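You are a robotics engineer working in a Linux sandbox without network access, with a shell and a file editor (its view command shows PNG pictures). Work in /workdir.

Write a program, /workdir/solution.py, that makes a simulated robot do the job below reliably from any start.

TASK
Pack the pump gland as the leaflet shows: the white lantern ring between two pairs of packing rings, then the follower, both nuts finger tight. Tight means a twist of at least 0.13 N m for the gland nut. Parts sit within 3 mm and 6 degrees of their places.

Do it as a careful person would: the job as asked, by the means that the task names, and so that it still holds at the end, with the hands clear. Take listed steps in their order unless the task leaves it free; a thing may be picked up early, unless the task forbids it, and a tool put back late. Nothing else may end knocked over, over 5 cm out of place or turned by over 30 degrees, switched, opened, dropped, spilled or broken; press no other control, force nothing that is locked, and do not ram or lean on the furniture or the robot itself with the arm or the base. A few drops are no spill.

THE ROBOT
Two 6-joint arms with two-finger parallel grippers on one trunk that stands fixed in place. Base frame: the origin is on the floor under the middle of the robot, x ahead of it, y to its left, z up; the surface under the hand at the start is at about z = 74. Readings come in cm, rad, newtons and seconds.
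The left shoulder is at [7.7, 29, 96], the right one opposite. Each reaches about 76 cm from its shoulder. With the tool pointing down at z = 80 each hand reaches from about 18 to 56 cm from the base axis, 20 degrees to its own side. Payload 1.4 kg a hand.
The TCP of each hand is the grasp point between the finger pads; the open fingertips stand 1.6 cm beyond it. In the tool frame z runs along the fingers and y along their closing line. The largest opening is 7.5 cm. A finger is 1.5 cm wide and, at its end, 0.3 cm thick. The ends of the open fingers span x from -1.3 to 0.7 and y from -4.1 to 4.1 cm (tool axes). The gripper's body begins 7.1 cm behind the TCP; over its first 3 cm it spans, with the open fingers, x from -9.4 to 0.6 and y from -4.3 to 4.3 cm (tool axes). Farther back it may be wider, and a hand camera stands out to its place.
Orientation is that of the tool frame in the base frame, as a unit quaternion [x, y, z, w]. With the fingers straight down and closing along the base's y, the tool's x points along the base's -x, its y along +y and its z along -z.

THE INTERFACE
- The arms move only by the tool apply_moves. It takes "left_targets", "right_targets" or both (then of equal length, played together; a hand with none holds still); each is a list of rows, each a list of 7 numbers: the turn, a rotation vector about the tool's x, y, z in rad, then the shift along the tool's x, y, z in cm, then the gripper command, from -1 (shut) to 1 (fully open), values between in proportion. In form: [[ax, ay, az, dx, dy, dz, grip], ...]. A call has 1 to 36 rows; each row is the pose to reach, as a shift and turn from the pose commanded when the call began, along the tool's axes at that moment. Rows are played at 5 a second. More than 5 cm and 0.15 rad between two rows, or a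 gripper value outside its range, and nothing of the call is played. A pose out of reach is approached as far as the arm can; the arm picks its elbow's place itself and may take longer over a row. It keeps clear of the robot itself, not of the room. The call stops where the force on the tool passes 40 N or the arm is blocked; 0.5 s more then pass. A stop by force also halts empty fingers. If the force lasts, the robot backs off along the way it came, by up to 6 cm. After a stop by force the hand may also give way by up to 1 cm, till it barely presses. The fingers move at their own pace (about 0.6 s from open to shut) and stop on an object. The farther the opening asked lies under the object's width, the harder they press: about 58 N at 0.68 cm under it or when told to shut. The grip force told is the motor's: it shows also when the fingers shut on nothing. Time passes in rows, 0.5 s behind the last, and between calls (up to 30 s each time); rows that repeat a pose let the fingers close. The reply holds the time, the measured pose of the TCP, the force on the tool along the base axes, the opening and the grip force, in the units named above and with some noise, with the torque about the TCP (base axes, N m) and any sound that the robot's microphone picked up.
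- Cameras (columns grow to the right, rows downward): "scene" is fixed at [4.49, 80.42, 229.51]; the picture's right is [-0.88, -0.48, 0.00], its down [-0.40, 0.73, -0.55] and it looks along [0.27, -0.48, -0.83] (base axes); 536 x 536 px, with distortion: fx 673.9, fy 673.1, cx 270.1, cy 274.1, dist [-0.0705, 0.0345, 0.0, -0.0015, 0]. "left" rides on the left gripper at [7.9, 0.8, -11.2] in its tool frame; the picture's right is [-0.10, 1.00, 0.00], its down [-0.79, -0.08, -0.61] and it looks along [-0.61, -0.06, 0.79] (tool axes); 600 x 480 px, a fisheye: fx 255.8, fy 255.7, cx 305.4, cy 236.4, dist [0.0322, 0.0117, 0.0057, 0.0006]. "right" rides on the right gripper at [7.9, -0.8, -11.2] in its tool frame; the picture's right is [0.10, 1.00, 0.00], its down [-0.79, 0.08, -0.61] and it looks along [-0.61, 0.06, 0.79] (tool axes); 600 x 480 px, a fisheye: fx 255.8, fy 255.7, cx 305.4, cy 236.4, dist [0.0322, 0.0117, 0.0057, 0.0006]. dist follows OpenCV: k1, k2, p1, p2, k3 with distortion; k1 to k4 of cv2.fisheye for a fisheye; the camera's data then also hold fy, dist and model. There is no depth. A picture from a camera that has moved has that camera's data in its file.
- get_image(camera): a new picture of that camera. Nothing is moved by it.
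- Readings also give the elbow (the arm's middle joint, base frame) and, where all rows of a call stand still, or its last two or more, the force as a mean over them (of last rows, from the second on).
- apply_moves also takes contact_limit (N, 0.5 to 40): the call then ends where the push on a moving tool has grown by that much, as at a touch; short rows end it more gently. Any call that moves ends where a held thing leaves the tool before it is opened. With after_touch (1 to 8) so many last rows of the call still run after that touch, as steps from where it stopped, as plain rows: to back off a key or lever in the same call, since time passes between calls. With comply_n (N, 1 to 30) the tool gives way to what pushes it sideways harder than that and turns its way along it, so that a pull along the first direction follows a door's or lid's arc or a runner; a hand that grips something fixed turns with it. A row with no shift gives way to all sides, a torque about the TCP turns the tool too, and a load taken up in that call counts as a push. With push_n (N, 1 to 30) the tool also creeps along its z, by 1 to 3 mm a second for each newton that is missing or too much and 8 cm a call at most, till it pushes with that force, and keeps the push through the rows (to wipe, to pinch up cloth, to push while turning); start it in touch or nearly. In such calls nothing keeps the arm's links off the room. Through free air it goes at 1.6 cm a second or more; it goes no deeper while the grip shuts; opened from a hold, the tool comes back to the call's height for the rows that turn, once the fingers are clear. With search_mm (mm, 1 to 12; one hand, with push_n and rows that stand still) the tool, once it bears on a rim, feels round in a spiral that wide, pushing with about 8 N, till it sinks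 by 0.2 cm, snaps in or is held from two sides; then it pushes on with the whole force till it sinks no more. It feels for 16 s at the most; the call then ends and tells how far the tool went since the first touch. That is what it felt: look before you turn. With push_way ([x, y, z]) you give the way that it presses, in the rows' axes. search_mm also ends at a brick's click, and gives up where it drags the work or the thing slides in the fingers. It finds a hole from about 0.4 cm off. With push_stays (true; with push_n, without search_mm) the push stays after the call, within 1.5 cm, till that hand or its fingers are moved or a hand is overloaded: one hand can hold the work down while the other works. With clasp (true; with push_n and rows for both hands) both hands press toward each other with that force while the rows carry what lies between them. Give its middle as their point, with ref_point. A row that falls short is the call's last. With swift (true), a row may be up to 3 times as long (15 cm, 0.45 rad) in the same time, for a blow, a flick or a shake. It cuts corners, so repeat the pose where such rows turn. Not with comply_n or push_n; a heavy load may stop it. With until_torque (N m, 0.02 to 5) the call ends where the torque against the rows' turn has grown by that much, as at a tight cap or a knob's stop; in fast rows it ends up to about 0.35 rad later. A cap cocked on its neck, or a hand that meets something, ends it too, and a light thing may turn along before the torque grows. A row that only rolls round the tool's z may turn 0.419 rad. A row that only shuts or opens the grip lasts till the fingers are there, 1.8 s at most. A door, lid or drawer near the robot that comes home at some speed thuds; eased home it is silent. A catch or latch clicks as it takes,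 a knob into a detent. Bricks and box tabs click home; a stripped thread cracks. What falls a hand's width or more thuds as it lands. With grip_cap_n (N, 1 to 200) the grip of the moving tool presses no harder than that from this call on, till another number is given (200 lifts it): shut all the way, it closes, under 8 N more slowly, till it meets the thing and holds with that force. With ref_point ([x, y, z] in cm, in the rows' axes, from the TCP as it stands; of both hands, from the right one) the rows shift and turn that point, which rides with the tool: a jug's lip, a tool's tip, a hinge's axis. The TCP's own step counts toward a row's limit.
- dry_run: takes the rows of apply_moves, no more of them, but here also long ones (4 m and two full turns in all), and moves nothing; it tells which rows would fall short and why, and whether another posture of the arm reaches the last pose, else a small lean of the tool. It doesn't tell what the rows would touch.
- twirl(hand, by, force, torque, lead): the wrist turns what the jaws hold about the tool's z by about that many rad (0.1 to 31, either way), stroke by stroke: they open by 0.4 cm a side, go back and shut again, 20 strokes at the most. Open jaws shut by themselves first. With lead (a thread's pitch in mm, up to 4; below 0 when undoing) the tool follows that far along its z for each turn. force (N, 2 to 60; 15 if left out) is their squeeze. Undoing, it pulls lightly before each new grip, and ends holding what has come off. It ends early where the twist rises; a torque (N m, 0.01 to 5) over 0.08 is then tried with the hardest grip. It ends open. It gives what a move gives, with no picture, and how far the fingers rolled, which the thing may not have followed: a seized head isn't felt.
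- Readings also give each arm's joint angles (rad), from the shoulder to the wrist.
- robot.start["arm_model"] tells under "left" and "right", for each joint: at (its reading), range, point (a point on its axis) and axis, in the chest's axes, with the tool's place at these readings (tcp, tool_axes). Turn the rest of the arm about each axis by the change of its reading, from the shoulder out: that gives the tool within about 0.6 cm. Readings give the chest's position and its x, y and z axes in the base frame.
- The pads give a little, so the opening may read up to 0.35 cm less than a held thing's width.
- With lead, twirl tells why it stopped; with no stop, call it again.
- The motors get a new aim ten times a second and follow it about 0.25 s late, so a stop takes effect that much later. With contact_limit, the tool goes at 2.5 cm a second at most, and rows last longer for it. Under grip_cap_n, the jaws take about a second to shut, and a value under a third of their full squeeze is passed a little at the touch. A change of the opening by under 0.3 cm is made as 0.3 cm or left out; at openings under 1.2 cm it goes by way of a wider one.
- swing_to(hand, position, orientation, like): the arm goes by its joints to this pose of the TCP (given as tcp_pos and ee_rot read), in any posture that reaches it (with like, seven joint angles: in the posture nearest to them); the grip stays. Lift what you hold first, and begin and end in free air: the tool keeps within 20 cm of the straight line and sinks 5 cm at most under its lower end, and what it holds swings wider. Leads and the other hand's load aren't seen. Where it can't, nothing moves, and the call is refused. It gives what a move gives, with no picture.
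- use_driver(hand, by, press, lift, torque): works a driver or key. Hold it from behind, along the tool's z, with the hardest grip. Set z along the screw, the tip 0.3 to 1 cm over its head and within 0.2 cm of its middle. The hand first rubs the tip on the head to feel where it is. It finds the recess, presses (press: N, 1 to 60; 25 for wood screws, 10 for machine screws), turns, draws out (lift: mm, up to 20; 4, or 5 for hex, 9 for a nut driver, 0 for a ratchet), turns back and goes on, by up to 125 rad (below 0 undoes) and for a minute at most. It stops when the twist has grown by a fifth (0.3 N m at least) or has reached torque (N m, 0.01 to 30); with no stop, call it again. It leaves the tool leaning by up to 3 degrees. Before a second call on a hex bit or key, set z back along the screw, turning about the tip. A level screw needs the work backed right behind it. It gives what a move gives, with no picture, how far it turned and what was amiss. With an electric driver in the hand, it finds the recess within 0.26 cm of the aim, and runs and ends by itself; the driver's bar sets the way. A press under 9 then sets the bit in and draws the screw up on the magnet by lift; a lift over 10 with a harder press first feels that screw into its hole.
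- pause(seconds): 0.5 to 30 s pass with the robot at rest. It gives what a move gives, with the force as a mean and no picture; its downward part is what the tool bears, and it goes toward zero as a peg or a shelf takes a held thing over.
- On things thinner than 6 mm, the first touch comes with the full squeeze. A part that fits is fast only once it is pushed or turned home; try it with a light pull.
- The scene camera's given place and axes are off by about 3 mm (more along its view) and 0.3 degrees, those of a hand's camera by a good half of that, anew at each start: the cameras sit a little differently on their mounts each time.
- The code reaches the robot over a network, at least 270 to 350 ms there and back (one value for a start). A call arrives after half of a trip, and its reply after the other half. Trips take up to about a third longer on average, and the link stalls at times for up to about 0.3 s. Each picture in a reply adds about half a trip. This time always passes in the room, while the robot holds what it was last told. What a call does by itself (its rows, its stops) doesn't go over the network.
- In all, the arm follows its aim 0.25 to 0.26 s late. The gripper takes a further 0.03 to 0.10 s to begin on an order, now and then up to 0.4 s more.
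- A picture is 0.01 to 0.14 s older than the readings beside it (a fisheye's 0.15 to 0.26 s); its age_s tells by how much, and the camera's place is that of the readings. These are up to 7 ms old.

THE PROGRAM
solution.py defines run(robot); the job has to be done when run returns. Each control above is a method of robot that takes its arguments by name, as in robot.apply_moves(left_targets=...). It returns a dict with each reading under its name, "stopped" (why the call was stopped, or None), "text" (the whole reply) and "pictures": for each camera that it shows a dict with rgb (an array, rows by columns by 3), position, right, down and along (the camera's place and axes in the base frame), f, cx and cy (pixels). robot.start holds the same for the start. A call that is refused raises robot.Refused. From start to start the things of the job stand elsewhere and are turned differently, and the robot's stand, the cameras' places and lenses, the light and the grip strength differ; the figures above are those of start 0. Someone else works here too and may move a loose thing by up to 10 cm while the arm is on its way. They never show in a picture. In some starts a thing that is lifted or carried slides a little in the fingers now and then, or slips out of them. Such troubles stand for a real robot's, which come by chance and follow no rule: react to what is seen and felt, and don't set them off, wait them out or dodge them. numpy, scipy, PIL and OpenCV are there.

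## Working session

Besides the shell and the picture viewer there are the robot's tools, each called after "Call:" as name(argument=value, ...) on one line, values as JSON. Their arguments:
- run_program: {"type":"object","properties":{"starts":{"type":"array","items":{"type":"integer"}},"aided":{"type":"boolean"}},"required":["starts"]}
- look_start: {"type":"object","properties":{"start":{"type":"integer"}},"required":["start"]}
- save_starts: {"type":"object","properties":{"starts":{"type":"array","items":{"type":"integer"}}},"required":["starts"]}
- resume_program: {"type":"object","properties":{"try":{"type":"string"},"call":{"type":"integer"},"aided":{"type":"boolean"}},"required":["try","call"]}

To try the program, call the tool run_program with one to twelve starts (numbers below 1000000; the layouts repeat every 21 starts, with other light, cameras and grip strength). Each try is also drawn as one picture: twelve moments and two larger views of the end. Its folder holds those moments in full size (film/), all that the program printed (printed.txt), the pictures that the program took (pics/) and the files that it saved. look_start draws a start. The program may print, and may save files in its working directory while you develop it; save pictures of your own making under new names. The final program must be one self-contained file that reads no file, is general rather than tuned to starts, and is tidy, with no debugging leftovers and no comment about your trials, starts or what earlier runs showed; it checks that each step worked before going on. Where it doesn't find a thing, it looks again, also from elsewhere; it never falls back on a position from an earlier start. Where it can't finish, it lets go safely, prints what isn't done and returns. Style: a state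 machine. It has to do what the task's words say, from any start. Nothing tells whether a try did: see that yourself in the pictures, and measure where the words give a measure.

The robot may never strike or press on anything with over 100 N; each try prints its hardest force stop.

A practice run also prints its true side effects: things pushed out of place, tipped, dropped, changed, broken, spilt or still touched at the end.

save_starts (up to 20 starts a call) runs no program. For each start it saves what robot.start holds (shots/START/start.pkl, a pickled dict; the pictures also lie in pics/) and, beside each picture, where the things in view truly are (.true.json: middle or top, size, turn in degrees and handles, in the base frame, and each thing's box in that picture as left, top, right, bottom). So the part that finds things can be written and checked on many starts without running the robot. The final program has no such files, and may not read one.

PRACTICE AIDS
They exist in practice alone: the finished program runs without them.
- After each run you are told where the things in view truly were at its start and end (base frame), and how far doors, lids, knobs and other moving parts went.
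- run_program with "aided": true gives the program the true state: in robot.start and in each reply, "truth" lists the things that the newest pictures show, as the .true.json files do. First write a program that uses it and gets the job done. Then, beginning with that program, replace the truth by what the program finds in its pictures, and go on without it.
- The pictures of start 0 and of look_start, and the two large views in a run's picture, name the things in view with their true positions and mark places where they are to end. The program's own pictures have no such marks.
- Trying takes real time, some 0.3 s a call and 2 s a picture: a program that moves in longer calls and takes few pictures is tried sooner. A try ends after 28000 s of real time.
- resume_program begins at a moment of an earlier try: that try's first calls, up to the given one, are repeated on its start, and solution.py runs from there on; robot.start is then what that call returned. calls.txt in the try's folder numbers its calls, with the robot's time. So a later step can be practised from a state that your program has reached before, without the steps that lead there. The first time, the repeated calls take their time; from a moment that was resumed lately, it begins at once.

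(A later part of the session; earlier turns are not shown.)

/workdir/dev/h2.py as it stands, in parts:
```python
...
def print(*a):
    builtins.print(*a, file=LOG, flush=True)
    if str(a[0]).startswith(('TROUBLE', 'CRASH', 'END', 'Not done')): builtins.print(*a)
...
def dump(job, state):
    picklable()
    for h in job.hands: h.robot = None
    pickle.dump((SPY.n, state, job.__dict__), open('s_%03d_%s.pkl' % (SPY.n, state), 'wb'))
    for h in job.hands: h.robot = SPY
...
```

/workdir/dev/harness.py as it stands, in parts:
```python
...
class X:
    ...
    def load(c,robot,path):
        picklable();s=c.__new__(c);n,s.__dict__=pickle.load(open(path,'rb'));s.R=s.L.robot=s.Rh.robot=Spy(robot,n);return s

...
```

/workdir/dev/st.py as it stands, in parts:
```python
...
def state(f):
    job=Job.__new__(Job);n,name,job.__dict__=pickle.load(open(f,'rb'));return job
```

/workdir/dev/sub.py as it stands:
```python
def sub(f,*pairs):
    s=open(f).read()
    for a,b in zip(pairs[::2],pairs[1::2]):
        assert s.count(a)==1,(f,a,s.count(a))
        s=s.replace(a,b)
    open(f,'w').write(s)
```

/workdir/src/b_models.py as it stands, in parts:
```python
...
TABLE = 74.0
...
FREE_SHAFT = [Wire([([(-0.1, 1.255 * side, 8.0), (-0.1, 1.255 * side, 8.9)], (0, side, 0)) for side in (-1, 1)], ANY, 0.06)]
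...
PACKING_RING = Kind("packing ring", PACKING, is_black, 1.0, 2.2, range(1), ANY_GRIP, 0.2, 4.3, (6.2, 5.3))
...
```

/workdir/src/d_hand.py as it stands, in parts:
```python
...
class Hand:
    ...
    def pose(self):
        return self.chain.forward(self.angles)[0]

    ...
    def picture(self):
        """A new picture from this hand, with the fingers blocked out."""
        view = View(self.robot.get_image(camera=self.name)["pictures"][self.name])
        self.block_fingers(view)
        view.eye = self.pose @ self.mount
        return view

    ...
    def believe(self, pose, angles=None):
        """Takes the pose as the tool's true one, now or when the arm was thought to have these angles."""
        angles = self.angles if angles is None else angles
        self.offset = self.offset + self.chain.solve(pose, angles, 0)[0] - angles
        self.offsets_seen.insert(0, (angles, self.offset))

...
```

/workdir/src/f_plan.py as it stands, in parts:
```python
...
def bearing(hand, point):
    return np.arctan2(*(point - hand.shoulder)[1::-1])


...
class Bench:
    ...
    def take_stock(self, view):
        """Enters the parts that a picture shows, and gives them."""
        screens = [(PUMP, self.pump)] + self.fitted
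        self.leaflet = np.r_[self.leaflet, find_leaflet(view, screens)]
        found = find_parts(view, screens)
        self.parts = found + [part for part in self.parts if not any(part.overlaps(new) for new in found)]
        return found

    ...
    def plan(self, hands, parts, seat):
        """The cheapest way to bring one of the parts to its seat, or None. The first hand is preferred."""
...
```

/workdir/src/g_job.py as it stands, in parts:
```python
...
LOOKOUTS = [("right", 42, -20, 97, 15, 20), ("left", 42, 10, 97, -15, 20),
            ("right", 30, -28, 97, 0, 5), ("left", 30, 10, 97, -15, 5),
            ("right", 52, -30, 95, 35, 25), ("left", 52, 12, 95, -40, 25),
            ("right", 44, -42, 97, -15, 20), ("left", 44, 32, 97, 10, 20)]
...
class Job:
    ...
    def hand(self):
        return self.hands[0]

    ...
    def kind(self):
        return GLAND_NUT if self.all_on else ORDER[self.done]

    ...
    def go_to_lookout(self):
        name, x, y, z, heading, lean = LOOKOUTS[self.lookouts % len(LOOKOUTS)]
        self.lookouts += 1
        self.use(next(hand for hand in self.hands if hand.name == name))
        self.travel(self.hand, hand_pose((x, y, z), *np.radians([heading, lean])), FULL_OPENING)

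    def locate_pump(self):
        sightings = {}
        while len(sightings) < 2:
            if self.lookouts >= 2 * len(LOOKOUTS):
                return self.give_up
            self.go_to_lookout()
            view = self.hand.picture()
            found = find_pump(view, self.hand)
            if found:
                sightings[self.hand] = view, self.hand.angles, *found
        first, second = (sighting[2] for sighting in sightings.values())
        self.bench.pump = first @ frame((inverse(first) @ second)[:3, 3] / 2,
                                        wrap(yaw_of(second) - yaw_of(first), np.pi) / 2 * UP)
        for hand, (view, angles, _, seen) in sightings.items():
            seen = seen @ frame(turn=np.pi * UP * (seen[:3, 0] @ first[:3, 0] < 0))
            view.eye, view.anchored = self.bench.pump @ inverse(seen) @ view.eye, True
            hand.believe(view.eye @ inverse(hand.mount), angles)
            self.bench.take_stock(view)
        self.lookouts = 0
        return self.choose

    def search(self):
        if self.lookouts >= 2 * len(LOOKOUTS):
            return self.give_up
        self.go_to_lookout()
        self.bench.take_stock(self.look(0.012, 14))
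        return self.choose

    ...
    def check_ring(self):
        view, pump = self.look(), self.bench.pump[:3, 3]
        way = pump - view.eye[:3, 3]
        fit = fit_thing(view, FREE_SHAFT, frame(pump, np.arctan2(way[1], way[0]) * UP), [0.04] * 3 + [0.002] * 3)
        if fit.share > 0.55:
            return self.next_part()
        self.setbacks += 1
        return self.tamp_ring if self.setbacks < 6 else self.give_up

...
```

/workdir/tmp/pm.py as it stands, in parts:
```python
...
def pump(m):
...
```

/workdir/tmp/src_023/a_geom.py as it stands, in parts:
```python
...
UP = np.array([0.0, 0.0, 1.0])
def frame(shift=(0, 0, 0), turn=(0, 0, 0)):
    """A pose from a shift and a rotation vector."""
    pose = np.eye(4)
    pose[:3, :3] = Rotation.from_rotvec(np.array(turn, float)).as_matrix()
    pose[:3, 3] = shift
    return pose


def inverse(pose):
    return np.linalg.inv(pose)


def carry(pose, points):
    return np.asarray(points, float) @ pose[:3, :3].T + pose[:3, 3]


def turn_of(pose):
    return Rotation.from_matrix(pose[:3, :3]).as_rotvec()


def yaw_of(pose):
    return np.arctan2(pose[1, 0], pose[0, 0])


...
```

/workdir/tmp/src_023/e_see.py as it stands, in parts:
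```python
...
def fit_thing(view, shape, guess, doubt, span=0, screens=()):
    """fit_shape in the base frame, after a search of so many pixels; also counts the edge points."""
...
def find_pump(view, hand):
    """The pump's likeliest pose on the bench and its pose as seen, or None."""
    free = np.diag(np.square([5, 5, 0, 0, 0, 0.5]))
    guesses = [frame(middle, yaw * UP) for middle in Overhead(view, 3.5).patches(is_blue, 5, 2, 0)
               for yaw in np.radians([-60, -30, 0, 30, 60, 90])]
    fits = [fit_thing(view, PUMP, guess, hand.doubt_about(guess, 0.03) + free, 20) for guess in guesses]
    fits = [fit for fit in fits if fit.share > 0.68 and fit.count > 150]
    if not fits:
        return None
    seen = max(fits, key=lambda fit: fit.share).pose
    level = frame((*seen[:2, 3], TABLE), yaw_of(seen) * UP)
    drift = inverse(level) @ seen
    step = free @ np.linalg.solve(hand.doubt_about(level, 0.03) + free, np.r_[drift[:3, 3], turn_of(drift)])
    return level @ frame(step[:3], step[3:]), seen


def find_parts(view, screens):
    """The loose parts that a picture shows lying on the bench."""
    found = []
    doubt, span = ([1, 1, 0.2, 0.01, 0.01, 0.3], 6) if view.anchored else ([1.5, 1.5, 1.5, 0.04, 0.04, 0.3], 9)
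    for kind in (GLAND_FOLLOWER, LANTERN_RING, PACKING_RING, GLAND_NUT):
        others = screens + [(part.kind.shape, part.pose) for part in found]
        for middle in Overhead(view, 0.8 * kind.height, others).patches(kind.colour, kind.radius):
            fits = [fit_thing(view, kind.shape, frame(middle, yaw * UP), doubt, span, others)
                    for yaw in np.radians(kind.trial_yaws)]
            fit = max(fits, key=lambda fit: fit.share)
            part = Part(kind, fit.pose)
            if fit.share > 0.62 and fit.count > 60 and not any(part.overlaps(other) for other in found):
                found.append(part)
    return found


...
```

Call:
run_program(starts=[47,55,59,52,40,57], aided=true)

```text
start 47: the program ran to its end; ended at 1181 s after 558 calls; force stops 0; side effects: none; picture: runs/024_start47/film.png
truly, at the start (base frame, cm): packing ring middle [43.3, 7.0, 74.5], turned -100.0 degrees; packing ring middle [35.6, 14.0, 74.5], turned -89.0 degrees; lantern ring middle [54.1, 4.3, 74.7], turned -99.0 degrees; packing ring middle [51.6, 14.5, 74.5], turned -54.0 degrees; packing ring middle [45.9, 23.0, 74.5], turned -98.0 degrees; gland follower middle [56.7, -26.1, 75.3], turned -42.0 degrees; gland nut middle [46.7, -24.4, 74.5], turned -52.0 degrees; gland nut middle [42.5, -34.7, 74.5], turned -59.0 degrees
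truly, at the end (base frame, cm): packing ring middle [54.0, -10.0, 81.3], turned -79.0 degrees; gland follower middle [54.0, -10.0, 83.1], turned 89.0 degrees; gland nut middle [54.0, -5.2, 84.9], turned 96.0 degrees; gland nut middle [54.0, -14.8, 84.9], turned -79.0 degrees
TROUBLE grip_nut 6 285 the fingers missed the nut on the stud
TROUBLE grip_nut 6 319 the fingers missed the nut on the stud
END done 8 t 1180.6 pump (array([ 53.82, -10.16]), np.float64(-1.1))

start 55: the program ran to its end; ended at 431 s after 205 calls; force stops 0; side effects: none; picture: runs/024_start55/film.png
truly, at the start (base frame, cm): packing ring middle [34.8, 5.4, 74.5], turned -96.0 degrees; packing ring middle [40.1, 20.4, 74.5], turned -90.0 degrees; lantern ring middle [54.7, 9.9, 74.7], turned -108.0 degrees; packing ring middle [65.6, -3.6, 74.5], turned -68.0 degrees; packing ring middle [56.2, 26.2, 74.5], turned -117.0 degrees; gland follower middle [59.7, -36.2, 75.3], turned -47.0 degrees; gland nut middle [48.1, -22.8, 74.5], turned -108.0 degrees; gland nut middle [43.9, -38.5, 74.5], turned -75.0 degrees
truly, at the end (base frame, cm): packing ring middle [65.6, -3.6, 74.5], turned -68.0 degrees; gland follower middle [59.7, -36.2, 75.3], turned -47.0 degrees; gland nut middle [48.1, -22.8, 74.5], turned -108.0 degrees; gland nut middle [43.9, -38.5, 74.5], turned -75.0 degrees
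Not done: packing ring, follower, nut, nut, tightening the nuts
END done 4 t 430.8 pump (array([ 55.21, -10.38]), np.float64(-1.3))

start 59: the program ran to its end; ended at 1140 s after 549 calls; force stops 0; side effects: none; picture: runs/024_start59/film.png
truly, at the start (base frame, cm): packing ring middle [39.5, 2.9, 74.5], turned -119.0 degrees; packing ring middle [38.5, 15.7, 74.5], turned -110.0 degrees; lantern ring middle [55.8, 7.1, 74.7], turned -80.0 degrees; packing ring middle [61.1, 15.3, 74.5], turned -83.0 degrees; packing ring middle [45.1, 21.1, 74.5], turned -90.0 degrees; gland follower middle [57.8, -38.7, 75.3], turned -71.0 degrees; gland nut middle [37.6, -25.0, 74.5], turned -63.0 degrees; gland nut middle [35.3, -37.7, 74.5], turned -61.0 degrees
truly, at the end (base frame, cm): packing ring middle [54.0, -9.9, 81.3], turned -107.0 degrees; gland follower middle [54.0, -10.0, 83.1], turned 89.0 degrees; gland nut middle [54.0, -14.8, 84.8], turned -178.0 degrees; gland nut middle [54.0, -5.2, 84.9], turned 105.0 degrees
END done 8 t 1139.3 pump (array([55.52, -9.4 ]), np.float64(2.3))

start 52: the program ran to its end; ended at 1117 s after 543 calls; force stops 0; side effects: none; picture: runs/024_start52/film.png
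truly, at the start (base frame, cm): packing ring middle [45.5, 2.7, 74.5], turned -65.0 degrees; packing ring middle [53.5, 10.2, 74.5], turned -107.0 degrees; lantern ring middle [58.9, 2.6, 74.7], turned -104.0 degrees; packing ring middle [54.7, 17.0, 74.5], turned -84.0 degrees; packing ring middle [44.9, 17.6, 74.5], turned -110.0 degrees; gland follower middle [59.4, -30.5, 75.3], turned -61.0 degrees; gland nut middle [41.6, -20.4, 74.5], turned -71.0 degrees; gland nut middle [37.0, -35.5, 74.5], turned -116.0 degrees
truly, at the end (base frame, cm): packing ring middle [54.0, -9.9, 81.3], turned -116.0 degrees; gland follower middle [54.0, -10.0, 83.1], turned 89.0 degrees; gland nut middle [54.0, -5.2, 84.9], turned 51.0 degrees; gland nut middle [54.0, -14.8, 84.8], turned 136.0 degrees
TROUBLE descend 2 68 the lantern ring isn't where it should be
END done 8 t 1116.4 pump (array([ 53.64, -10.05]), np.float64(-0.0))

start 40: the program ran to its end; ended at 1180 s after 594 calls; force stops 0; side effects: none; picture: runs/024_start40/film.png
truly, at the start (base frame, cm): packing ring middle [51.1, -0.7, 74.5], turned -86.0 degrees; packing ring middle [39.2, 0.9, 74.5], turned -124.0 degrees; lantern ring middle [45.6, -7.5, 74.7], turned -103.0 degrees; packing ring middle [62.6, 1.3, 74.5], turned -102.0 degrees; packing ring middle [44.4, 9.9, 74.5], turned -113.0 degrees; gland follower middle [58.9, -41.3, 75.3], turned -81.0 degrees; gland nut middle [55.9, -30.5, 74.5], turned -117.0 degrees; gland nut middle [41.6, -37.2, 74.5], turned -86.0 degrees
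truly, at the end (base frame, cm): packing ring middle [54.0, -20.0, 77.9], turned -103.0 degrees; packing ring middle [54.0, -20.0, 76.9], turned -166.0 degrees; lantern ring middle [54.0, -20.0, 79.1], turned -105.0 degrees; packing ring middle [54.0, -20.0, 81.3], turned -121.0 degrees; packing ring middle [54.0, -20.0, 80.3], turned -147.0 degrees; gland follower middle [54.0, -20.0, 83.1], turned -91.0 degrees; gland nut middle [54.0, -24.8, 84.8], turned 43.0 degrees; gland nut middle [54.0, -15.2, 84.9], turned -100.0 degrees
TROUBLE descend 0 12 the packing ring isn't where it should be
END done 8 t 1179.7 pump (array([ 53.75, -19.68]), np.float64(0.6))

start 57: the program ran to its end; ended at 1142 s after 552 calls; force stops 0; side effects: none; picture: runs/024_start57/film.png
truly, at the start (base frame, cm): packing ring middle [48.1, 4.4, 74.5], turned -90.0 degrees; packing ring middle [41.6, 9.6, 74.5], turned -72.0 degrees; lantern ring middle [55.4, 11.1, 74.7], turned -98.0 degrees; packing ring middle [68.5, 4.2, 74.5], turned -78.0 degrees; packing ring middle [55.8, 18.9, 74.5], turned -104.0 degrees; gland follower middle [63.3, -23.0, 75.3], turned -81.0 degrees; gland nut middle [42.1, -25.1, 74.5], turned -87.0 degrees; gland nut middle [55.9, -32.9, 74.5], turned -97.0 degrees
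truly, at the end (base frame, cm): packing ring middle [54.0, -9.9, 81.3], turned -91.0 degrees; gland follower middle [54.0, -10.0, 83.1], turned -91.0 degrees; gland nut middle [54.0, -5.2, 84.9], turned 31.0 degrees; gland nut middle [54.0, -14.8, 84.9], turned -151.0 degrees
TROUBLE descend 0 12 the packing ring isn't where it should be
TROUBLE thread_shaft 2 105 the lantern ring didn't go over the shaft
END done 8 t 1141.5 pump (array([ 54.44, -10.69]), np.float64(-1.9))
```

```bash
cd /workdir; python dev/stats.py '024_*'; cat dev/st.py; ls runs/024_start55/s_* | tail -22 | xargs -n1 basename | tr '\n' ' '; grep -n "^==" runs/024_start55/dev.txt | tail -42 | head -14
```

```text
024_start40 | 0r35 d3! | 0r35 d9 a9 e1.61 | 1r35 d8 a5 e1.62 | 2r35 d9 a9 e1.61 | 3r35 d7 a11 e1.60 | 4r49 d9 a14 e2.00 | 5r35 d9 a17 e0.66 | 6r28 d5 a9 e1.12 | 7r42 d9 a7 e1.40
024_start47 | 0r35 d9 a11 e1.43 | 1r35 d9 a9 e1.44 | 2r42 d12 a11 e1.64 | 3l42 d9 a9 e0.98 | 4l49 d9 a13 e1.28 | 5r42 d7 a7 e0.88 | 6r42 d8 a10 e0.87 grip_nut! grip_nut! | 7r28 d5 a9 e0.92
024_start52 | 0r35 d9 a5 e1.45 | 1l42 d9 a8 e0.93 | 2l42 d3! | 2l42 d8 a23 e0.89 | 3l42 d8 a13 e0.77 | 4l42 d9 a11 e0.93 | 5r28 d9 a10 e0.66 | 6r42 d5 a11 e0.87 | 7r35 d5 a17 e1.11
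024_start55 | 0r35 d9 a11 e1.41 | 1l49 d8 a17 e1.11 | 2l49 d8 a13 e1.14 | 3l49 d9 a15 e1.11 search search search search search search search search search search search search search search search search search
024_start57 | 0r35 d3! | 0r35 d8 a11 e1.46 | 1r35 d9 a8 e1.47 | 2l49 d9 a15 e1.10 thread_shaft! a5 e1.15 | 3l49 d7 a12 e1.18 | 4l49 d8 a15 e1.13 | 5r42 d9 a9 e1.33 | 6r42 d7 a10 e0.89 | 7r35 d8 a10 e1.25
024_start59 | 0r35 d7 a10 e1.38 | 1r35 d9 a11 e1.40 | 2l49 d8 a10 e1.10 | 3l49 d9 a11 e1.18 | 4l49 d9 a11 e1.22 | 5r42 d5 a9 e1.19 | 6r49 d7 a11 e1.10 | 7r35 d9 a14 e1.12
import sys,pickle,types
exec(open('/workdir/dev/lib.py').read())
KINDS={k.name:k for k in ORDER}
def kind_named(n): return KINDS[n]
m=sys.modules['devsol']=types.ModuleType('devsol');m.__dict__.update(globals())
def state(f):
    job=Job.__new__(Job);n,name,job.__dict__=pickle.load(open(f,'rb'));return job
s_176_choose.pkl s_176_search.pkl s_179_choose.pkl s_179_search.pkl s_182_choose.pkl s_182_search.pkl s_185_choose.pkl s_185_search.pkl s_188_approach.pkl s_188_choose.pkl s_190_choose.pkl s_190_search.pkl s_193_choose.pkl s_193_search.pkl s_196_choose.pkl s_196_search.pkl s_199_choose.pkl s_199_search.pkl s_202_choose.pkl s_202_give_up.pkl s_202_search.pkl s_204_withdraw.pkl 308:== choose done 4 call 148 t 255
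309:== search done 4 call 148 t 255
315:== choose done 4 call 151 t 266
316:== search done 4 call 151 t 266
322:== choose done 4 call 154 t 276
323:== approach done 4 call 154 t 276
327:== choose done 4 call 156 t 282
328:== search done 4 call 156 t 282
334:== choose done 4 call 159 t 292
335:== search done 4 call 159 t 292
341:== choose done 4 call 162 t 300
342:== approach done 4 call 162 t 300
346:== choose done 4 call 164 t 306
347:== search done 4 call 164 t 306
```

```bash
cd /workdir && sed -n 322,346p runs/024_start55/dev.txt | grep -v want | cut -c1-200; cat > tmp/q1.py <<'EOF'
exec(open('/workdir/dev/st.py').read())
for n in ('148_choose','154_approach','156_choose','162_approach','164_choose'):
    j=state(f'runs/024_start55/s_{n}.pkl'); print(n,[(p.kind.name[0],p.pose[:3,3]) for p in j.bench.parts if p.kind is PACKING_RING], j.plan and (j.plan.cost,j.plan.hand.name,np.degrees([j.plan.heading,j.plan.lean])))
print(j.bench.leaflet.min(0), j.bench.pump[:3,3])
EOF
python tmp/q1.py; ls runs/024_start55/pics | sed -n '/^15[3-9]/p'
```

```text
== choose done 4 call 154 t 276
== approach done 4 call 154 t 276
   #155 t282 l rows 13 F [-10.0, 5.1, 1.0] T [0.04, 0.1, 0.11] w 6.19 0.1  
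   @156 pump 0.84/221 jump [-0.08 -0.09  0.04] off [ -18   66 -115   36  -60  -38] corner [10.02  6.95 15.53]
== choose done 4 call 156 t 282
== search done 4 call 156 t 282
   #157 t289 l rows 22 F [4.2, -0.1, 2.0] T [0.1, -0.03, 0.07] w 6.19 0.0  
   #158 t292 r rows 7 F [0.4, -1.8, 3.0] T [0.1, 0.15, 0.02] w 7.5 0.1  
   @159 pump 0.77/56 jump [0.02 0.23 0.14] off [-11 -14  -5 -33 -42 -37] corner [-25.27 -18.1   21.4 ]
== choose done 4 call 159 t 292
== search done 4 call 159 t 292
   #160 t296 r rows 7 F [0.9, 1.2, -3.9] T [-0.07, -0.03, -0.07] w 7.5 0.1  
   #161 t300 l rows 14 F [-4.3, 4.4, -1.7] T [-0.02, 0.14, -0.06] w 7.5 0.1  
   @162 pump 0.91/94 jump [ 0.25  0.33 -0.1 ] off [-32  30 -37 -10 -32 -38] corner [-25.93  20.18  20.82]
== choose done 4 call 162 t 300
== approach done 4 call 162 t 300
   #163 t306 l rows 16 F [-11.1, 5.5, -0.5] T [0.03, 0.07, 0.13] w 6.19 0.1  
   @164 pump 0.84/224 jump [ 0.03  0.05 -0.01] off [ -18   69 -123   42  -59  -39] corner [10.14  7.56 15.59]
== choose done 4 call 164 t 306
148_choose [('p', array([66.93, -4.38, 74.05]))] None
154_approach [('p', array([66.83, -4.22, 74.02]))] (np.float64(29.545187659871488), 'left', array([-30.05,  49.  ]))
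156_choose [('p', array([66.9 , -4.35, 74.05]))] None
162_approach [('p', array([66.73, -4.08, 74.  ]))] (np.float64(27.264235183618325), 'left', array([-29.99,  49.  ]))
164_choose [('p', array([66.88, -4.32, 74.06]))] None
[ 75.6 -30.6] [ 55.21 -10.38  74.  ]
154_left.json
154_left.png
158_left.json
158_left.png
```

```bash
cd /workdir && cat > tmp/q2.py <<'EOF'
exec(open('/workdir/dev/lib.py').read())
rows={}
for d in sorted(glob.glob('runs/02[034]_*')):
    st=int(d.split('start')[1]); P=frame((54,-20 if st%21==19 else -10,74))
    log={e[0]:e[3] for e in pickle.load(open(d+'/log.pkl','rb'))}
    R=[]
    for f in sorted(glob.glob(d+'/v_*.pkl')):
        n=int(f[-7:-4]); 
        if n>200: break
        v=pickle.load(open(f,'rb')); h=v['extra']['hand']
        F=[x for x in v['fits'] if x[0]==['PUMP'] and x[3]>60]
        if not F: continue
        b=max(F,key=lambda x:x[2])
        if b[2]<0.65: continue
        r=log[n] if h+'_tcp_pos' in log[n] else log[n-1]
        read=frame(r[h+'_tcp_pos'],Rotation.from_quat(r[h+'_ee_rot']).as_rotvec())
        T=[Q@inverse(b[1])@inverse(v['extra']['mount']) for Q in (P,P@frame(turn=np.pi*UP))]
        T=min(T,key=lambda t:np.linalg.norm((t-read)[:3,3]))
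        R.append((v['state'],h,(T-read)[:3,3],np.degrees(turn_of(T@inverse(read))),read[:3,3],inverse(P)@T))
    rows[d]=R
    o=d[5:]
    for s,h,e,t,_,_ in R[:2]: o+=' | %s %s %s'%(h[0],e.round(1),t.round(1))
    for h in ('right','left'):
        A=[r[2] for r in R if r[1]==h and r[0] in('align','drop_ring')]
        if A: o+=' || %s %s'%(h[0],np.mean(A,0).round(1))
    print(o)
pickle.dump(rows,open('tmp/q2.pkl','wb'))
EOF
python tmp/q2.py
```

```text
020_start24 | r [-0.1 -0.5 -0.4] [-3.   2.8  2.9] | l [-0.  -0.1  0.2] [-0.2 -1.9  1.4] || r [ 0.3 -0.7 -1.1] || l [-0.3 -0.3  0.2]
020_start27 | r [-0.1 -0.1  0.2] [-1.4  0.3  1.3] | l [-0.4  0.3 -0.1] [-0.6  1.   0.2] || l [-0.   0.5 -0.6]
020_start31 | r [-0.2  0.1  0.4] [ 0.7 -0.3 -1.2] | l [0.  0.2 0.2] [0.3 0.  2.3] || r [-0.2 -0.2 -0.1] || l [-0.1  0.2 -0.4]
020_start33 | r [-0.2 -0.5 -0.4] [-1.3  3.6  4.2] | l [-0.2 -0.6  0.7] [-0.8 -3.1  0.6] || r [ 0.3 -0.9 -1.3] || l [-0.6 -0.6  0.6]
023_start26 | r [-0.2  0.1  0.3] [ 0.7 -1.4  1.1] | l [ 0.1  0.8 -0.4] [2.  1.2 1. ] || r [-0.1 -0.   0.2] || l [ 0.2  0.6 -1.1]
023_start34 | r [-0.1  0.2  0.6] [ 1.8 -2.4  3.2] | l [-0.5 -0.1  0.1] [-1.8 -0.2  0.3] || r [-0.2  0.1  0.6] || l [-0.2  0.4 -0.3]
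023_start36 | r [ 0.  -0.3 -0. ] [-1.4  0.4  3.9] | l [-0.3 -0.1  0.3] [-1.4 -0.9  0.9] || r [ 0.1 -0.3 -0.4] || l [-0.5 -0.1  0.3]
023_start38 | r [-0.2  0.2  0.5] [ 0.4 -2.1  0.1] | l [-0.1  0.2  0.1] [ 0.9 -0.4 -4.7] || r [-0.3  0.2  0.5] || l [ 0.1  0.3 -0.3]
023_start48 | r [-0.2  0.1  0.2] [-1.7  0.1  0.9] | l [0.3 0.8 0.1] [-0.7  1.1 -1.7] || r [-0.2  0.  -0.2] || l [-0.   0.5 -0.5]
023_start54 | r [-0.  -0.5 -0.4] [-1.   3.7  4.1] | l [-0.1 -0.5  0.7] [-0.8 -3.7  0.2] || r [ 0.3 -0.8 -1.5] || l [-0.7 -0.6  0.9]
024_start40 | r [-0.3 -0.1  0.2] [ 1.9  0.6 -3.4] | l [-0.   0.   0.1] [-0.2 -1.1  1.9] || r [-0.2 -0.   0. ]
024_start47 | r [-0.2  0.1  0.4] [ 0.6 -0.9  0.8] | l [-0.2  0.8 -0.2] [2.  1.  1.4] || r [-0.1 -0.1  0.3] || l [-0.   0.7 -1. ]
024_start52 | r [-0.2  0.2  0.3] [ 0.6 -0.3 -1.3] | l [0.1 0.4 0.1] [ 0.  -0.1  1.8] || r [-0.2 -0.1  0. ] || l [-0.2  0.2 -0.3]
024_start55 | r [-0.2  0.4  0.6] [ 1.9 -2.3  3.4] | l [-0.4  0.1  0. ] [-1.8 -0.1 -0.3] || r [-0.2  0.1  0.6] || l [-0.2  0.4 -0.3]
024_start57 | r [-0.1 -0.1  0.2] [-1.5  0.4  4.3] | l [0.  0.1 0.4] [-1.4 -1.  -0.1] || r [ 0.  -0.4 -0.3] || l [-0.4 -0.1  0.3]
024_start59 | r [-0.2  0.3  0.4] [ 0.5 -2.  -0. ] | l [-0.2  0.2  0.1] [ 0.9 -0.8 -4.5] || r [-0.2  0.2  0.4] || l [ 0.1  0.3 -0.2]
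```

```bash
cd /workdir && python - <<'EOF'
exec(open('/workdir/dev/lib.py').read())
rows=pickle.load(open('tmp/q2.pkl','rb'))
for d,R in rows.items():
    read=np.array([r[4][0]+1j*r[4][1] for r in R[:2]]); seen=np.array([r[5][0,3]+1j*r[5][1,3] for r in R[:2]])
    turn=np.angle((read[1]-read[0])/(seen[1]-seen[0])); p=(read-seen*np.exp(1j*turn)).mean()
    print(d[5:],np.round(p,1),round(np.degrees(turn),1),end=' | ')
EOF
```

```text
020_start24 (54.1-9.6j) 0.1 | 020_start27 (54.2-10.2j) -0.6 | 020_start31 (54.1-10j) 0.3 | 020_start33 (54.2-9.5j) -0.1 | 023_start26 (54.1-10.3j) 0.5 | 023_start34 (54.2-10.3j) -0.9 | 023_start36 (54.1-9.9j) -0.7 | 023_start38 (54.1-10.2j) 0.1 | 023_start48 (54-10.2j) 1.0 | 023_start54 (54-9.5j) -0.1 | 024_start40 (54.3-19.8j) 0.5 | 024_start47 (54.2-10.5j) 0.1 | 024_start52 (54.1-10.2j) 0.5 | 024_start55 (54.2-10.4j) -0.5 | 024_start57 (54.1-10j) 0.3 | 024_start59 (54.2-10.3j) 0.0 | 
```

```bash
cd /workdir && python - <<'EOF'
exec(open('dev/sub.py').read())
s=open('src/g_job.py').read()
def block(s,start,end,new):
    a=s.index(start); b=s.index(end,a)
    return s[:a]+new+s[b:]
s=block(s,'    def locate_pump','    def search','''    def locate_pump(self):
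        """The readings tell where a hand is but hardly how it is turned, so it takes both hands to place the pump."""
        sightings = {}
        while len(sightings) < 2:
            if self.lookouts >= 2 * len(LOOKOUTS):
                return self.give_up
            self.go_to_lookout()
            view = self.hand.picture()
            seen = find_pump(view, self.hand)
            if seen is not None:
                sightings[self.hand] = view, self.hand.pose, inverse(seen) @ self.hand.pose, self.hand.angles
        read, from_pump = (np.array([sighting[i][:3, 3] for sighting in sightings.values()]) for i in (1, 2))
        turn = (heading_of(read[1] - read[0]) - heading_of(from_pump[1] - from_pump[0])) * UP
        middle = np.mean(read - carry(frame(turn=turn), from_pump), 0)
        self.bench.pump = frame((*middle[:2], TABLE), turn)
        for hand, (view, _, tool, angles) in sightings.items():
            view.eye, view.anchored = self.bench.pump @ tool @ hand.mount, True
            hand.believe(self.bench.pump @ tool, angles)
            self.bench.take_stock(view)
        self.lookouts = 0
        return self.choose

''')
s=s.replace('''        way = pump - view.eye[:3, 3]
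        fit = fit_thing(view, FREE_SHAFT, frame(pump, np.arctan2(way[1], way[0]) * UP),''','''        fit = fit_thing(view, FREE_SHAFT, frame(pump, heading_of(pump - view.eye[:3, 3]) * UP),''')
open('src/g_job.py','w').write(s)
s=open('src/e_see.py').read()
s=block(s,'    if not fits:\n        return None','\n\ndef find_parts','''    if not fits:
        return None
    seen = max(fits, key=lambda fit: fit.share).pose
    return seen @ frame(turn=np.pi * UP * (seen[0, 0] < 0))
''').replace('''"""The pump's likeliest pose on the bench and its pose as seen, or None."""''','''"""The pump's pose as a picture shows it, with its x away from the robot, or None."""''')
open('src/e_see.py','w').write(s)
sub('src/a_geom.py','''def yaw_of(pose):
    return np.arctan2(pose[1, 0], pose[0, 0])
''','''def heading_of(way):
    return np.arctan2(way[1], way[0])


def yaw_of(pose):
    return heading_of(pose[:3, 0])
''')
sub('src/f_plan.py','np.arctan2(*(point - hand.shoulder)[1::-1])','heading_of(point - hand.shoulder)')
EOF
./mk.sh "MOST_TROUBLES=14"; sed -n '/== start_nut done 6/,/== grip_nut done 6 call 29/p' runs/024_start47/dev.txt | grep -v "^      want" | sed 's/ off \[[^]]*\]//' | cut -c1-190 | head -70
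```

```text
== start_nut done 6 call 222 t 394
   #223 t398 r rows 14 F [-8.6, -2.4, 1.8] T [0.01, -0.08, 0.0] w 1.62 27.6  
   @224 pump 0.65/118 jump [0.01 0.   0.15] corner [-0.04  4.59 11.42]
      part 0.78/119 [-0.05  4.68 11.04] tilt [2.3 3.6] yaw 89.1 inhand [ 0.95 -0.    1.93] TRUE [54.0, -5.2, 85.6] 27.0 0
   #225 t404 r rows 23 F [-7.1, -7.7, 0.4] T [0.0, 0.07, 0.1] w 1.62 26.5  
   #226 t406 r rows 5 F [3.8, 3.4, -4.4] T [0.05, -0.14, -0.01] w 1.62 26.6  
   @227 pump 0.71/189 jump [-0.3   0.52 -0.45] corner [-0.32  4.87 11.35]
   #228 t408 r rows 4 F [-1.0, -1.7, 0.5] T [-0.02, 0.08, 0.0] w 1.62 26.2  
== grip_nut done 6 call 228 t 408
   #229 t414 r rows 23 F [-8.6, -0.1, -0.3] T [-0.09, -0.03, -0.08] w 3.51 0.0  
   @230 pump 0.73/98 jump [ 0.2  -0.44  0.48] corner [ 0.38  4.27 12.06]
   #231 t417 r rows 5 F [-5.4, -1.0, 0.8] T [-0.06, -0.08, 0.02] w 3.51 0.1  
   #232 t419 r rows 5 F [-4.2, -0.9, 0.3] T [0.06, 0.05, -0.04] w 3.51 0.0  
   #233 t420 r rows 4 F [-4.8, -1.3, -1.0] T [0.01, -0.03, -0.04] w 3.51 0.0  
   @234 pump 0.70/116 jump [-0.01 -0.05 -0.05] corner [ 0.03  4.51 11.27]
   #235 t423 r rows 2 F [3.5, 0.1, 1.0] T [0.03, 0.1, -0.05] w 1.62 28.4  
== run_nut_down done 6 call 235 t 423
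   #236 t428 r rows 22 F [-7.2, -8.1, 0.3] T [0.02, 0.11, 0.12] w 1.62 28.4  
== grip_nut done 6 call 236 t 428
   #237 t434 r rows 23 F [-12.0, -1.7, -0.4] T [-0.08, -0.07, -0.09] w 3.51 0.1  
   @238 pump 0.72/129 jump [ 0.05 -0.01  0.01] corner [ 0.07  4.51 10.94]
   #239 t437 r rows 2 F [-10.2, -1.1, 0.1] T [-0.05, -0.05, -0.06] w 1.62 26.0  
== run_nut_down done 6 call 239 t 437
   #240 t443 r rows 22 F [-7.1, -7.8, 0.8] T [0.05, 0.13, 0.08] w 1.62 26.9  
== grip_nut done 6 call 240 t 443
   #241 t449 r rows 23 F [-12.6, -2.0, -1.8] T [-0.03, -0.06, -0.06] w 3.54 0.0  
   @242 pump 0.72/121 jump [0.02 0.01 0.04] corner [-0.01  4.67 11.07]
   #243 t451 r rows 2 F [-1.0, 0.0, 2.2] T [-0.15, 0.08, -0.07] w 1.62 26.0  
== run_nut_down done 6 call 243 t 451
   #244 t457 r rows 21 F [-7.6, -9.0, 0.7] T [0.06, 0.08, 0.09] w 1.62 26.7  
== grip_nut done 6 call 244 t 457
   #245 t463 r rows 23 F [-11.8, -2.1, -1.1] T [-0.07, -0.07, -0.07] w 3.51 0.1  
   @246 pump 0.74/129 jump [-0.01  0.11 -0.06] corner [ 0.02  4.68 11.12]
   #247 t466 r rows 2 F [-3.7, -1.0, 0.2] T [-0.08, -0.01, -0.09] w 1.62 28.0  
== run_nut_down done 6 call 247 t 466
   #248 t471 r rows 21 F [-7.4, -8.5, -0.8] T [0.02, 0.09, 0.11] w 1.62 27.6  
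== grip_nut done 6 call 248 t 471
   #249 t477 r rows 23 F [-11.7, -1.1, -0.2] T [-0.04, -0.07, -0.04] w 3.51 0.1  
   @250 pump 0.71/116 jump [-0.04 -0.12  0.03] corner [-0.01  4.46 10.99]
   #251 t480 r rows 2 F [-6.1, 0.4, 0.2] T [-0.07, -0.09, -0.07] w 1.62 28.1  
== run_nut_down done 6 call 251 t 480
   #252 t485 r rows 21 F [-7.4, -8.8, -0.8] T [0.0, 0.11, 0.12] w 1.62 28.7  
== grip_nut done 6 call 252 t 485
   #253 t491 r rows 23 F [-11.7, -2.3, -0.4] T [-0.07, -0.04, -0.05] w 3.51 0.0  
   @254 pump 0.75/120 jump [-0.02  0.03 -0.05] corner [-0.01  4.63 10.96]
   #255 t494 r rows 2 F [-7.3, -0.2, 0.6] T [-0.08, -0.13, -0.02] w 1.62 26.2  
== run_nut_down done 6 call 255 t 494
   #256 t499 r rows 22 F [-7.5, -9.7, -0.5] T [0.05, 0.1, 0.13] w 1.62 26.3  
   @257 pump 0.71/186 jump [-0.34  0.21 -0.15] corner [-0.24  4.86 10.97]
      nut 0.70/128 z 10.75 reckoned 10.68 yaw 26 reckoned 27 drag 0.10 TRUE [54.0, -5.2, 85.3] 28.0
== grip_nut done 6 call 257 t 499
   #258 t506 r rows 23 F [-12.1, -2.1, -1.5] T [-0.02, -0.13, -0.1] w 3.51 0.0  
   @259 pump 0.75/117 jump [ 0.32 -0.34  0.16] corner [ 0.29  4.32 11.09]
   #260 t508 r rows 4 F [-3.8, -1.0, 0.6] T [-0.03, -0.14, 0.04] w 3.51 0.1  
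   #261 t510 r rows 2 F [-2.9, -2.4, 1.4] T [-0.08, 0.0, 0.0] w 1.62 28.4  
== run_nut_down done 6 call 261 t 510
   #262 t515 r rows 22 F [-6.7, -6.6, -0.3] T [-0.03, 0.09, 0.12] w 1.62 27.0  
   @263 pump 0.67/181 2:0.64/0.67 jump [-0.34  0.31 -0.24] corner [-0.15  4.82 11.1 ]
      nut 0.80/119 z 10.70 reckoned 10.67 yaw 28 reckoned 27 drag 0.11 TRUE [54.0, -5.2, 85.2] 28.0
== grip_nut done 6 call 263 t 515
   #264 t522 r rows 23 F [-12.3, -1.3, -1.3] T [-0.04, -0.11, -0.1] w 3.51 0.1  
   @265 pump 0.74/109 jump [ 0.44 -0.3   0.37] corner [ 0.37  4.31 11.05]
   #266 t524 r rows 4 F [-1.4, -1.5, 1.5] T [-0.08, -0.12, 0.07] w 3.51 0.0  
   #267 t526 r rows 4 F [-0.9, -1.1, 1.6] T [0.06, 0.17, -0.04] w 3.51 0.1  
   #268 t528 r rows 4 F [-2.3, -0.9, -0.4] T [0.13, -0.04, 0.02] w 3.51 0.0  
   #269 t530 r rows 2 F [-6.2, -1.8, 0.3] T [0.18, 0.01, 0.02] w 1.62 25.9  
== run_nut_down done 6 call 269 t 530
   #270 t535 r rows 21 F [-7.7, -8.3, 1.1] T [0.04, 0.15, 0.12] w 1.62 25.9  
   @271 pump 0.66/183 2:0.64/0.66 jump [-0.45  0.28 -0.35] corner [-0.39  4.95 10.63]
      nut 0.78/119 z 10.72 reckoned 10.63 yaw 29 reckoned 28 drag 0.12 TRUE [54.0, -5.2, 85.2] 29.0
```

```bash
cd /workdir && sed -n '/== grip_nut done 6 call 27[1-9]/,/== run_nut_down done 6 call 29/p' runs/024_start47/dev.txt | sed 's/ off \[[^]]*\]//; s/ lag .*//' | cut -c1-170 | tail -52; grep -h "      nut " runs/024_start{47,59}/dev.txt | cut -c7-120
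```

```text
== grip_nut done 6 call 271 t 535
   #272 t542 r rows 23 F [-10.8, -0.4, -2.1] T [-0.05, -0.08, -0.13] w 3.51 0.0  
      want [-302, 2, -14, 14, -1349, -2168] miss [-1, -2, 8, 38, -2, 10] trail [-10, 29, -19, 52, -26, -8]
   @273 pump 0.77/102 jump [ 0.42 -0.42  0.22] corner [ 1.53  4.56 11.47]
   #274 t545 r rows 8 F [-2.5, -2.4, 2.4] T [0.08, -0.09, 0.08] w 3.51 0.1  
      want [9, 4, 0, 52, -1, 10] miss [9, 6, 2, 43, -1, 10] trail [20, 34, 2, 71, 0, 22]
   #275 t547 r rows 7 F [1.4, -0.7, 4.2] T [0.11, 0.07, 0.06] w 3.51 0.0  
      want [9, 7, 0, 45, -1, 9] miss [9, 7, 0, 45, -1, 9] trail [27, 40, 0, 78, -2, 28]
   #276 t550 r rows 7 F [-3.1, -3.6, 2.8] T [0.09, -0.03, 0.11] w 3.51 0.1  
      want [9, 7, 0, 45, -1, 9] miss [8, 4, 7, 40, -1, 4] trail [26, 43, 7, 73, -3, 29]
   @277 pump 0.76/114 jump [ 0.09 -0.04 -0.06] corner [ 1.48  4.53 11.55]
   #278 t553 r rows 8 F [-6.9, -4.6, 0.7] T [0.11, -0.05, 0.07] w 3.51 0.1  
      want [9, 6, 0, 50, -1, 10] miss [9, 4, 4, 45, -5, 4] trail [27, 45, 4, 78, -4, 30]
   #279 t555 r rows 7 F [-4.8, -4.7, 2.5] T [-0.01, -0.14, 0.06] w 3.51 0.1  
      want [9, 6, 0, 48, -5, 4] miss [7, 6, 0, 49, -5, 3] trail [25, 50, 0, 82, -34, 31]
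   #280 t557 r rows 7 F [-5.1, -4.7, 2.5] T [-0.04, -0.02, 0.07] w 3.48 0.0  
      want [8, 6, 0, 49, -3, 3] miss [8, 4, 1, 49, -3, 1] trail [26, 53, 1, 82, -42, 30]
   @281 pump 0.74/111 jump [ 0.07 -0.03  0.09] corner [ 1.49  4.54 11.52]
   #282 t560 r rows 8 F [-5.4, -4.8, 3.6] T [0.11, -0.04, 0.11] w 3.51 0.1  
      want [9, 5, 0, 51, -1, 10] miss [9, 2, 7, 48, -4, -1] trail [27, 53, 7, 81, -3, 27]
   #283 t563 r rows 8 F [-7.9, -5.3, 2.9] T [0.03, -0.01, -0.01] w 3.51 0.1  
      want [9, 6, 0, 55, -4, -1] miss [9, -5, 16, 43, -4, -1] trail [27, 46, 16, 75, -39, 2]
   #284 t565 r rows 7 F [-2.5, -3.7, 2.7] T [-0.02, -0.02, -0.05] w 3.51 0.1  
      want [9, 3, 0, 57, -4, -2] miss [9, 0, 9, 50, -4, -2] trail [27, 47, 9, 84, -39, 2]
   #285 t568 r rows 2 F [2.7, -3.3, 5.0] T [-0.03, 0.06, -0.03] w 0.21 29.4  
TROUBLE grip_nut 6 285 the fingers missed the nut on the stud
== recover done 6 call 285 t 568
   #286 t570 r rows 2 F [0.5, -3.2, 3.3] T [-0.04, 0.11, 0.0] w 3.48 0.0  
== reach_nut done 6 call 286 t 570
   #287 t572 r rows 7 F [-11.6, -2.9, -1.8] T [0.0, -0.14, 0.02] w 3.51 0.0  
      want [0, -3, -154, 157, 0, 0] miss [0, -17, 2, -14, -4, 2] trail [2, 29, -19, 20, -4, 2]
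   #288 t576 r rows 15 F [1.5, -0.8, 3.2] T [-0.03, 0.13, 0.12] w 3.51 0.0  
      want [150, -376, 739, -772, 648, 1071] miss [-12, -11, -1, -6, -3, -15] trail [6, 25, 18, -26, 19, 12]
   @289 pump 0.67/164 2:0.64/0.67 jump [-0.08  0.44 -0.05] corner [-0.8   5.6  13.22]
      nut 0.93/120 z 10.70 reckoned 10.68 yaw 28 reckoned 28 drag 0.12 TRUE [54.0, -5.2, 85.2] 28.0
   #290 t579 r rows 7 F [-0.6, 0.3, 2.1] T [-0.07, 0.1, -0.1] w 3.51 0.0  
      want [-22, 21, 63, -102, -8, -10] miss [3, -9, -5, -2, 12, -5] trail [-7, 27, 12, -26, -22, -16]
== grip_nut done 6 call 290 t 579
   #291 t582 r rows 13 F [-12.2, -2.0, -0.1] T [-0.06, -0.05, -0.08] w 3.51 0.2  
      want [-144, 297, -596, 708, -654, -1095] miss [-1, 0, 1, -11, 0, -2] trail [-8, 30, -18, 14, -25, -16]
   @292 pump 0.72/120 jump [-0.09 -0.29 -0.07] corner [-0.34  4.28 10.87]
   #293 t585 r rows 5 F [0.4, -1.3, -0.2] T [-0.09, 0.0, 0.05] w 3.51 0.1  
      want [3, 1, 0, -20, -3, 6] miss [-1, 0, 1, -1, 1, -1] trail [8, -1, 1, -25, -24, 16]
   #294 t587 r rows 4 F [1.6, 0.3, -0.3] T [0.07, 0.04, -0.01] w 3.51 0.0  
      want [0, 0, 0, 0, 4, -1] miss [0, 0, 0, 0, -3, -1] trail [2, 0, 0, 0, 17, 2]
   #295 t589 r rows 2 F [-2.3, -0.5, 0.0] T [0.08, -0.04, 0.04] w 1.62 28.4  
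== run_nut_down done 6 call 295 t 589
nut 0.70/128 z 10.75 reckoned 10.68 yaw 26 reckoned 27 drag 0.10 TRUE [54.0, -5.2, 85.3] 28.0
nut 0.80/119 z 10.70 reckoned 10.67 yaw 28 reckoned 27 drag 0.11 TRUE [54.0, -5.2, 85.2] 28.0
nut 0.78/119 z 10.72 reckoned 10.63 yaw 29 reckoned 28 drag 0.12 TRUE [54.0, -5.2, 85.2] 29.0
nut 0.93/120 z 10.70 reckoned 10.68 yaw 28 reckoned 28 drag 0.12 TRUE [54.0, -5.2, 85.2] 28.0
nut 0.78/128 z 10.63 reckoned 10.65 yaw 27 reckoned 28 drag 0.12 TRUE [54.0, -5.2, 85.1] 29.0
nut 0.73/119 z 10.60 reckoned 10.59 yaw 28 reckoned 27 drag 0.12 TRUE [54.0, -5.2, 85.1] 28.0
nut 0.94/120 z 10.58 reckoned 10.59 yaw 26 reckoned 27 drag 0.11 TRUE [54.0, -5.2, 85.1] 27.0
nut 0.78/119 z 10.45 reckoned 10.53 yaw 29 reckoned 28 drag 0.11 TRUE [54.0, -5.2, 85.0] 29.0
nut 0.78/119 z 10.47 reckoned 10.44 yaw 28 reckoned 28 drag 0.10 TRUE [54.0, -5.2, 85.0] 29.0
nut 0.84/119 z 10.63 reckoned 10.72 yaw 18 reckoned 17 drag 0.11 TRUE [54.0, -14.8, 85.1] 19.0
nut 0.79/119 z 10.57 reckoned 10.63 yaw 18 reckoned 18 drag 0.11 TRUE [54.0, -14.8, 85.1] 19.0
nut 0.84/128 z 10.52 reckoned 10.55 yaw 14 reckoned 17 drag 0.12 TRUE [54.0, -14.8, 85.0] 19.0
nut 0.82/119 z 10.45 reckoned 10.48 yaw 17 reckoned 17 drag 0.12 TRUE [54.0, -14.8, 85.0] 19.0
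nut 0.89/128 z 10.48 reckoned 10.46 yaw 25 reckoned 28 drag 0.10 TRUE [54.0, -5.2, 85.0] 28.0
nut 0.79/129 z 10.36 reckoned 10.32 yaw 39 reckoned 30 drag 0.12 TRUE [54.0, -14.8, 84.9] 42.0
nut 0.50/128 z 10.75 reckoned 10.71 yaw 8 reckoned 29 drag 0.09 TRUE [54.0, -5.2, 85.3] 26.0
nut 0.54/128 z 10.72 reckoned 10.66 yaw 18 reckoned 30 drag 0.09 TRUE [54.0, -5.2, 85.3] 26.0
nut 0.50/128 z 10.66 reckoned 10.64 yaw 12 reckoned 30 drag 0.09 TRUE [54.0, -5.2, 85.2] 25.0
nut 0.55/128 z 10.61 reckoned 10.59 yaw 25 reckoned 29 drag 0.10 TRUE [54.0, -5.2, 85.2] 26.0
nut 0.43/128 z 10.54 reckoned 10.55 yaw 43 reckoned 30 drag 0.10 TRUE [54.0, -5.2, 85.1] 25.0
nut 0.56/128 z 10.49 reckoned 10.50 yaw 10 reckoned 30 drag 0.11 TRUE [54.0, -5.2, 85.1] 26.0
nut 0.52/128 z 10.44 reckoned 10.44 yaw 10 reckoned 29 drag 0.12 TRUE [54.0, -5.2, 85.0] 26.0
nut 0.66/119 z 10.76 reckoned 10.72 yaw 17 reckoned 19 drag 0.10 TRUE [54.0, -14.8, 85.3] 16.0
nut 0.66/119 z 10.69 reckoned 10.69 yaw 19 reckoned 19 drag 0.10 TRUE [54.0, -14.8, 85.2] 16.0
nut 0.76/119 z 10.62 reckoned 10.64 yaw 21 reckoned 19 drag 0.10 TRUE [54.0, -14.8, 85.2] 16.0
nut 0.66/128 z 10.58 reckoned 10.58 yaw 16 reckoned 19 drag 0.09 TRUE [54.0, -14.8, 85.1] 16.0
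nut 0.73/119 z 10.54 reckoned 10.53 yaw 18 reckoned 19 drag 0.09 TRUE [54.0, -14.8, 85.1] 16.0
nut 0.71/119 z 10.47 reckoned 10.49 yaw 19 reckoned 19 drag 0.09 TRUE [54.0, -14.8, 85.0] 16.0
nut 0.95/128 z 10.51 reckoned 10.44 yaw 25 reckoned 29 drag 0.12 TRUE [54.0, -5.2, 85.0] 27.0
nut 0.79/129 z 10.32 reckoned 10.27 yaw 5 reckoned 57 drag 0.09 TRUE [54.0, -14.8, 84.8] 2.0
```

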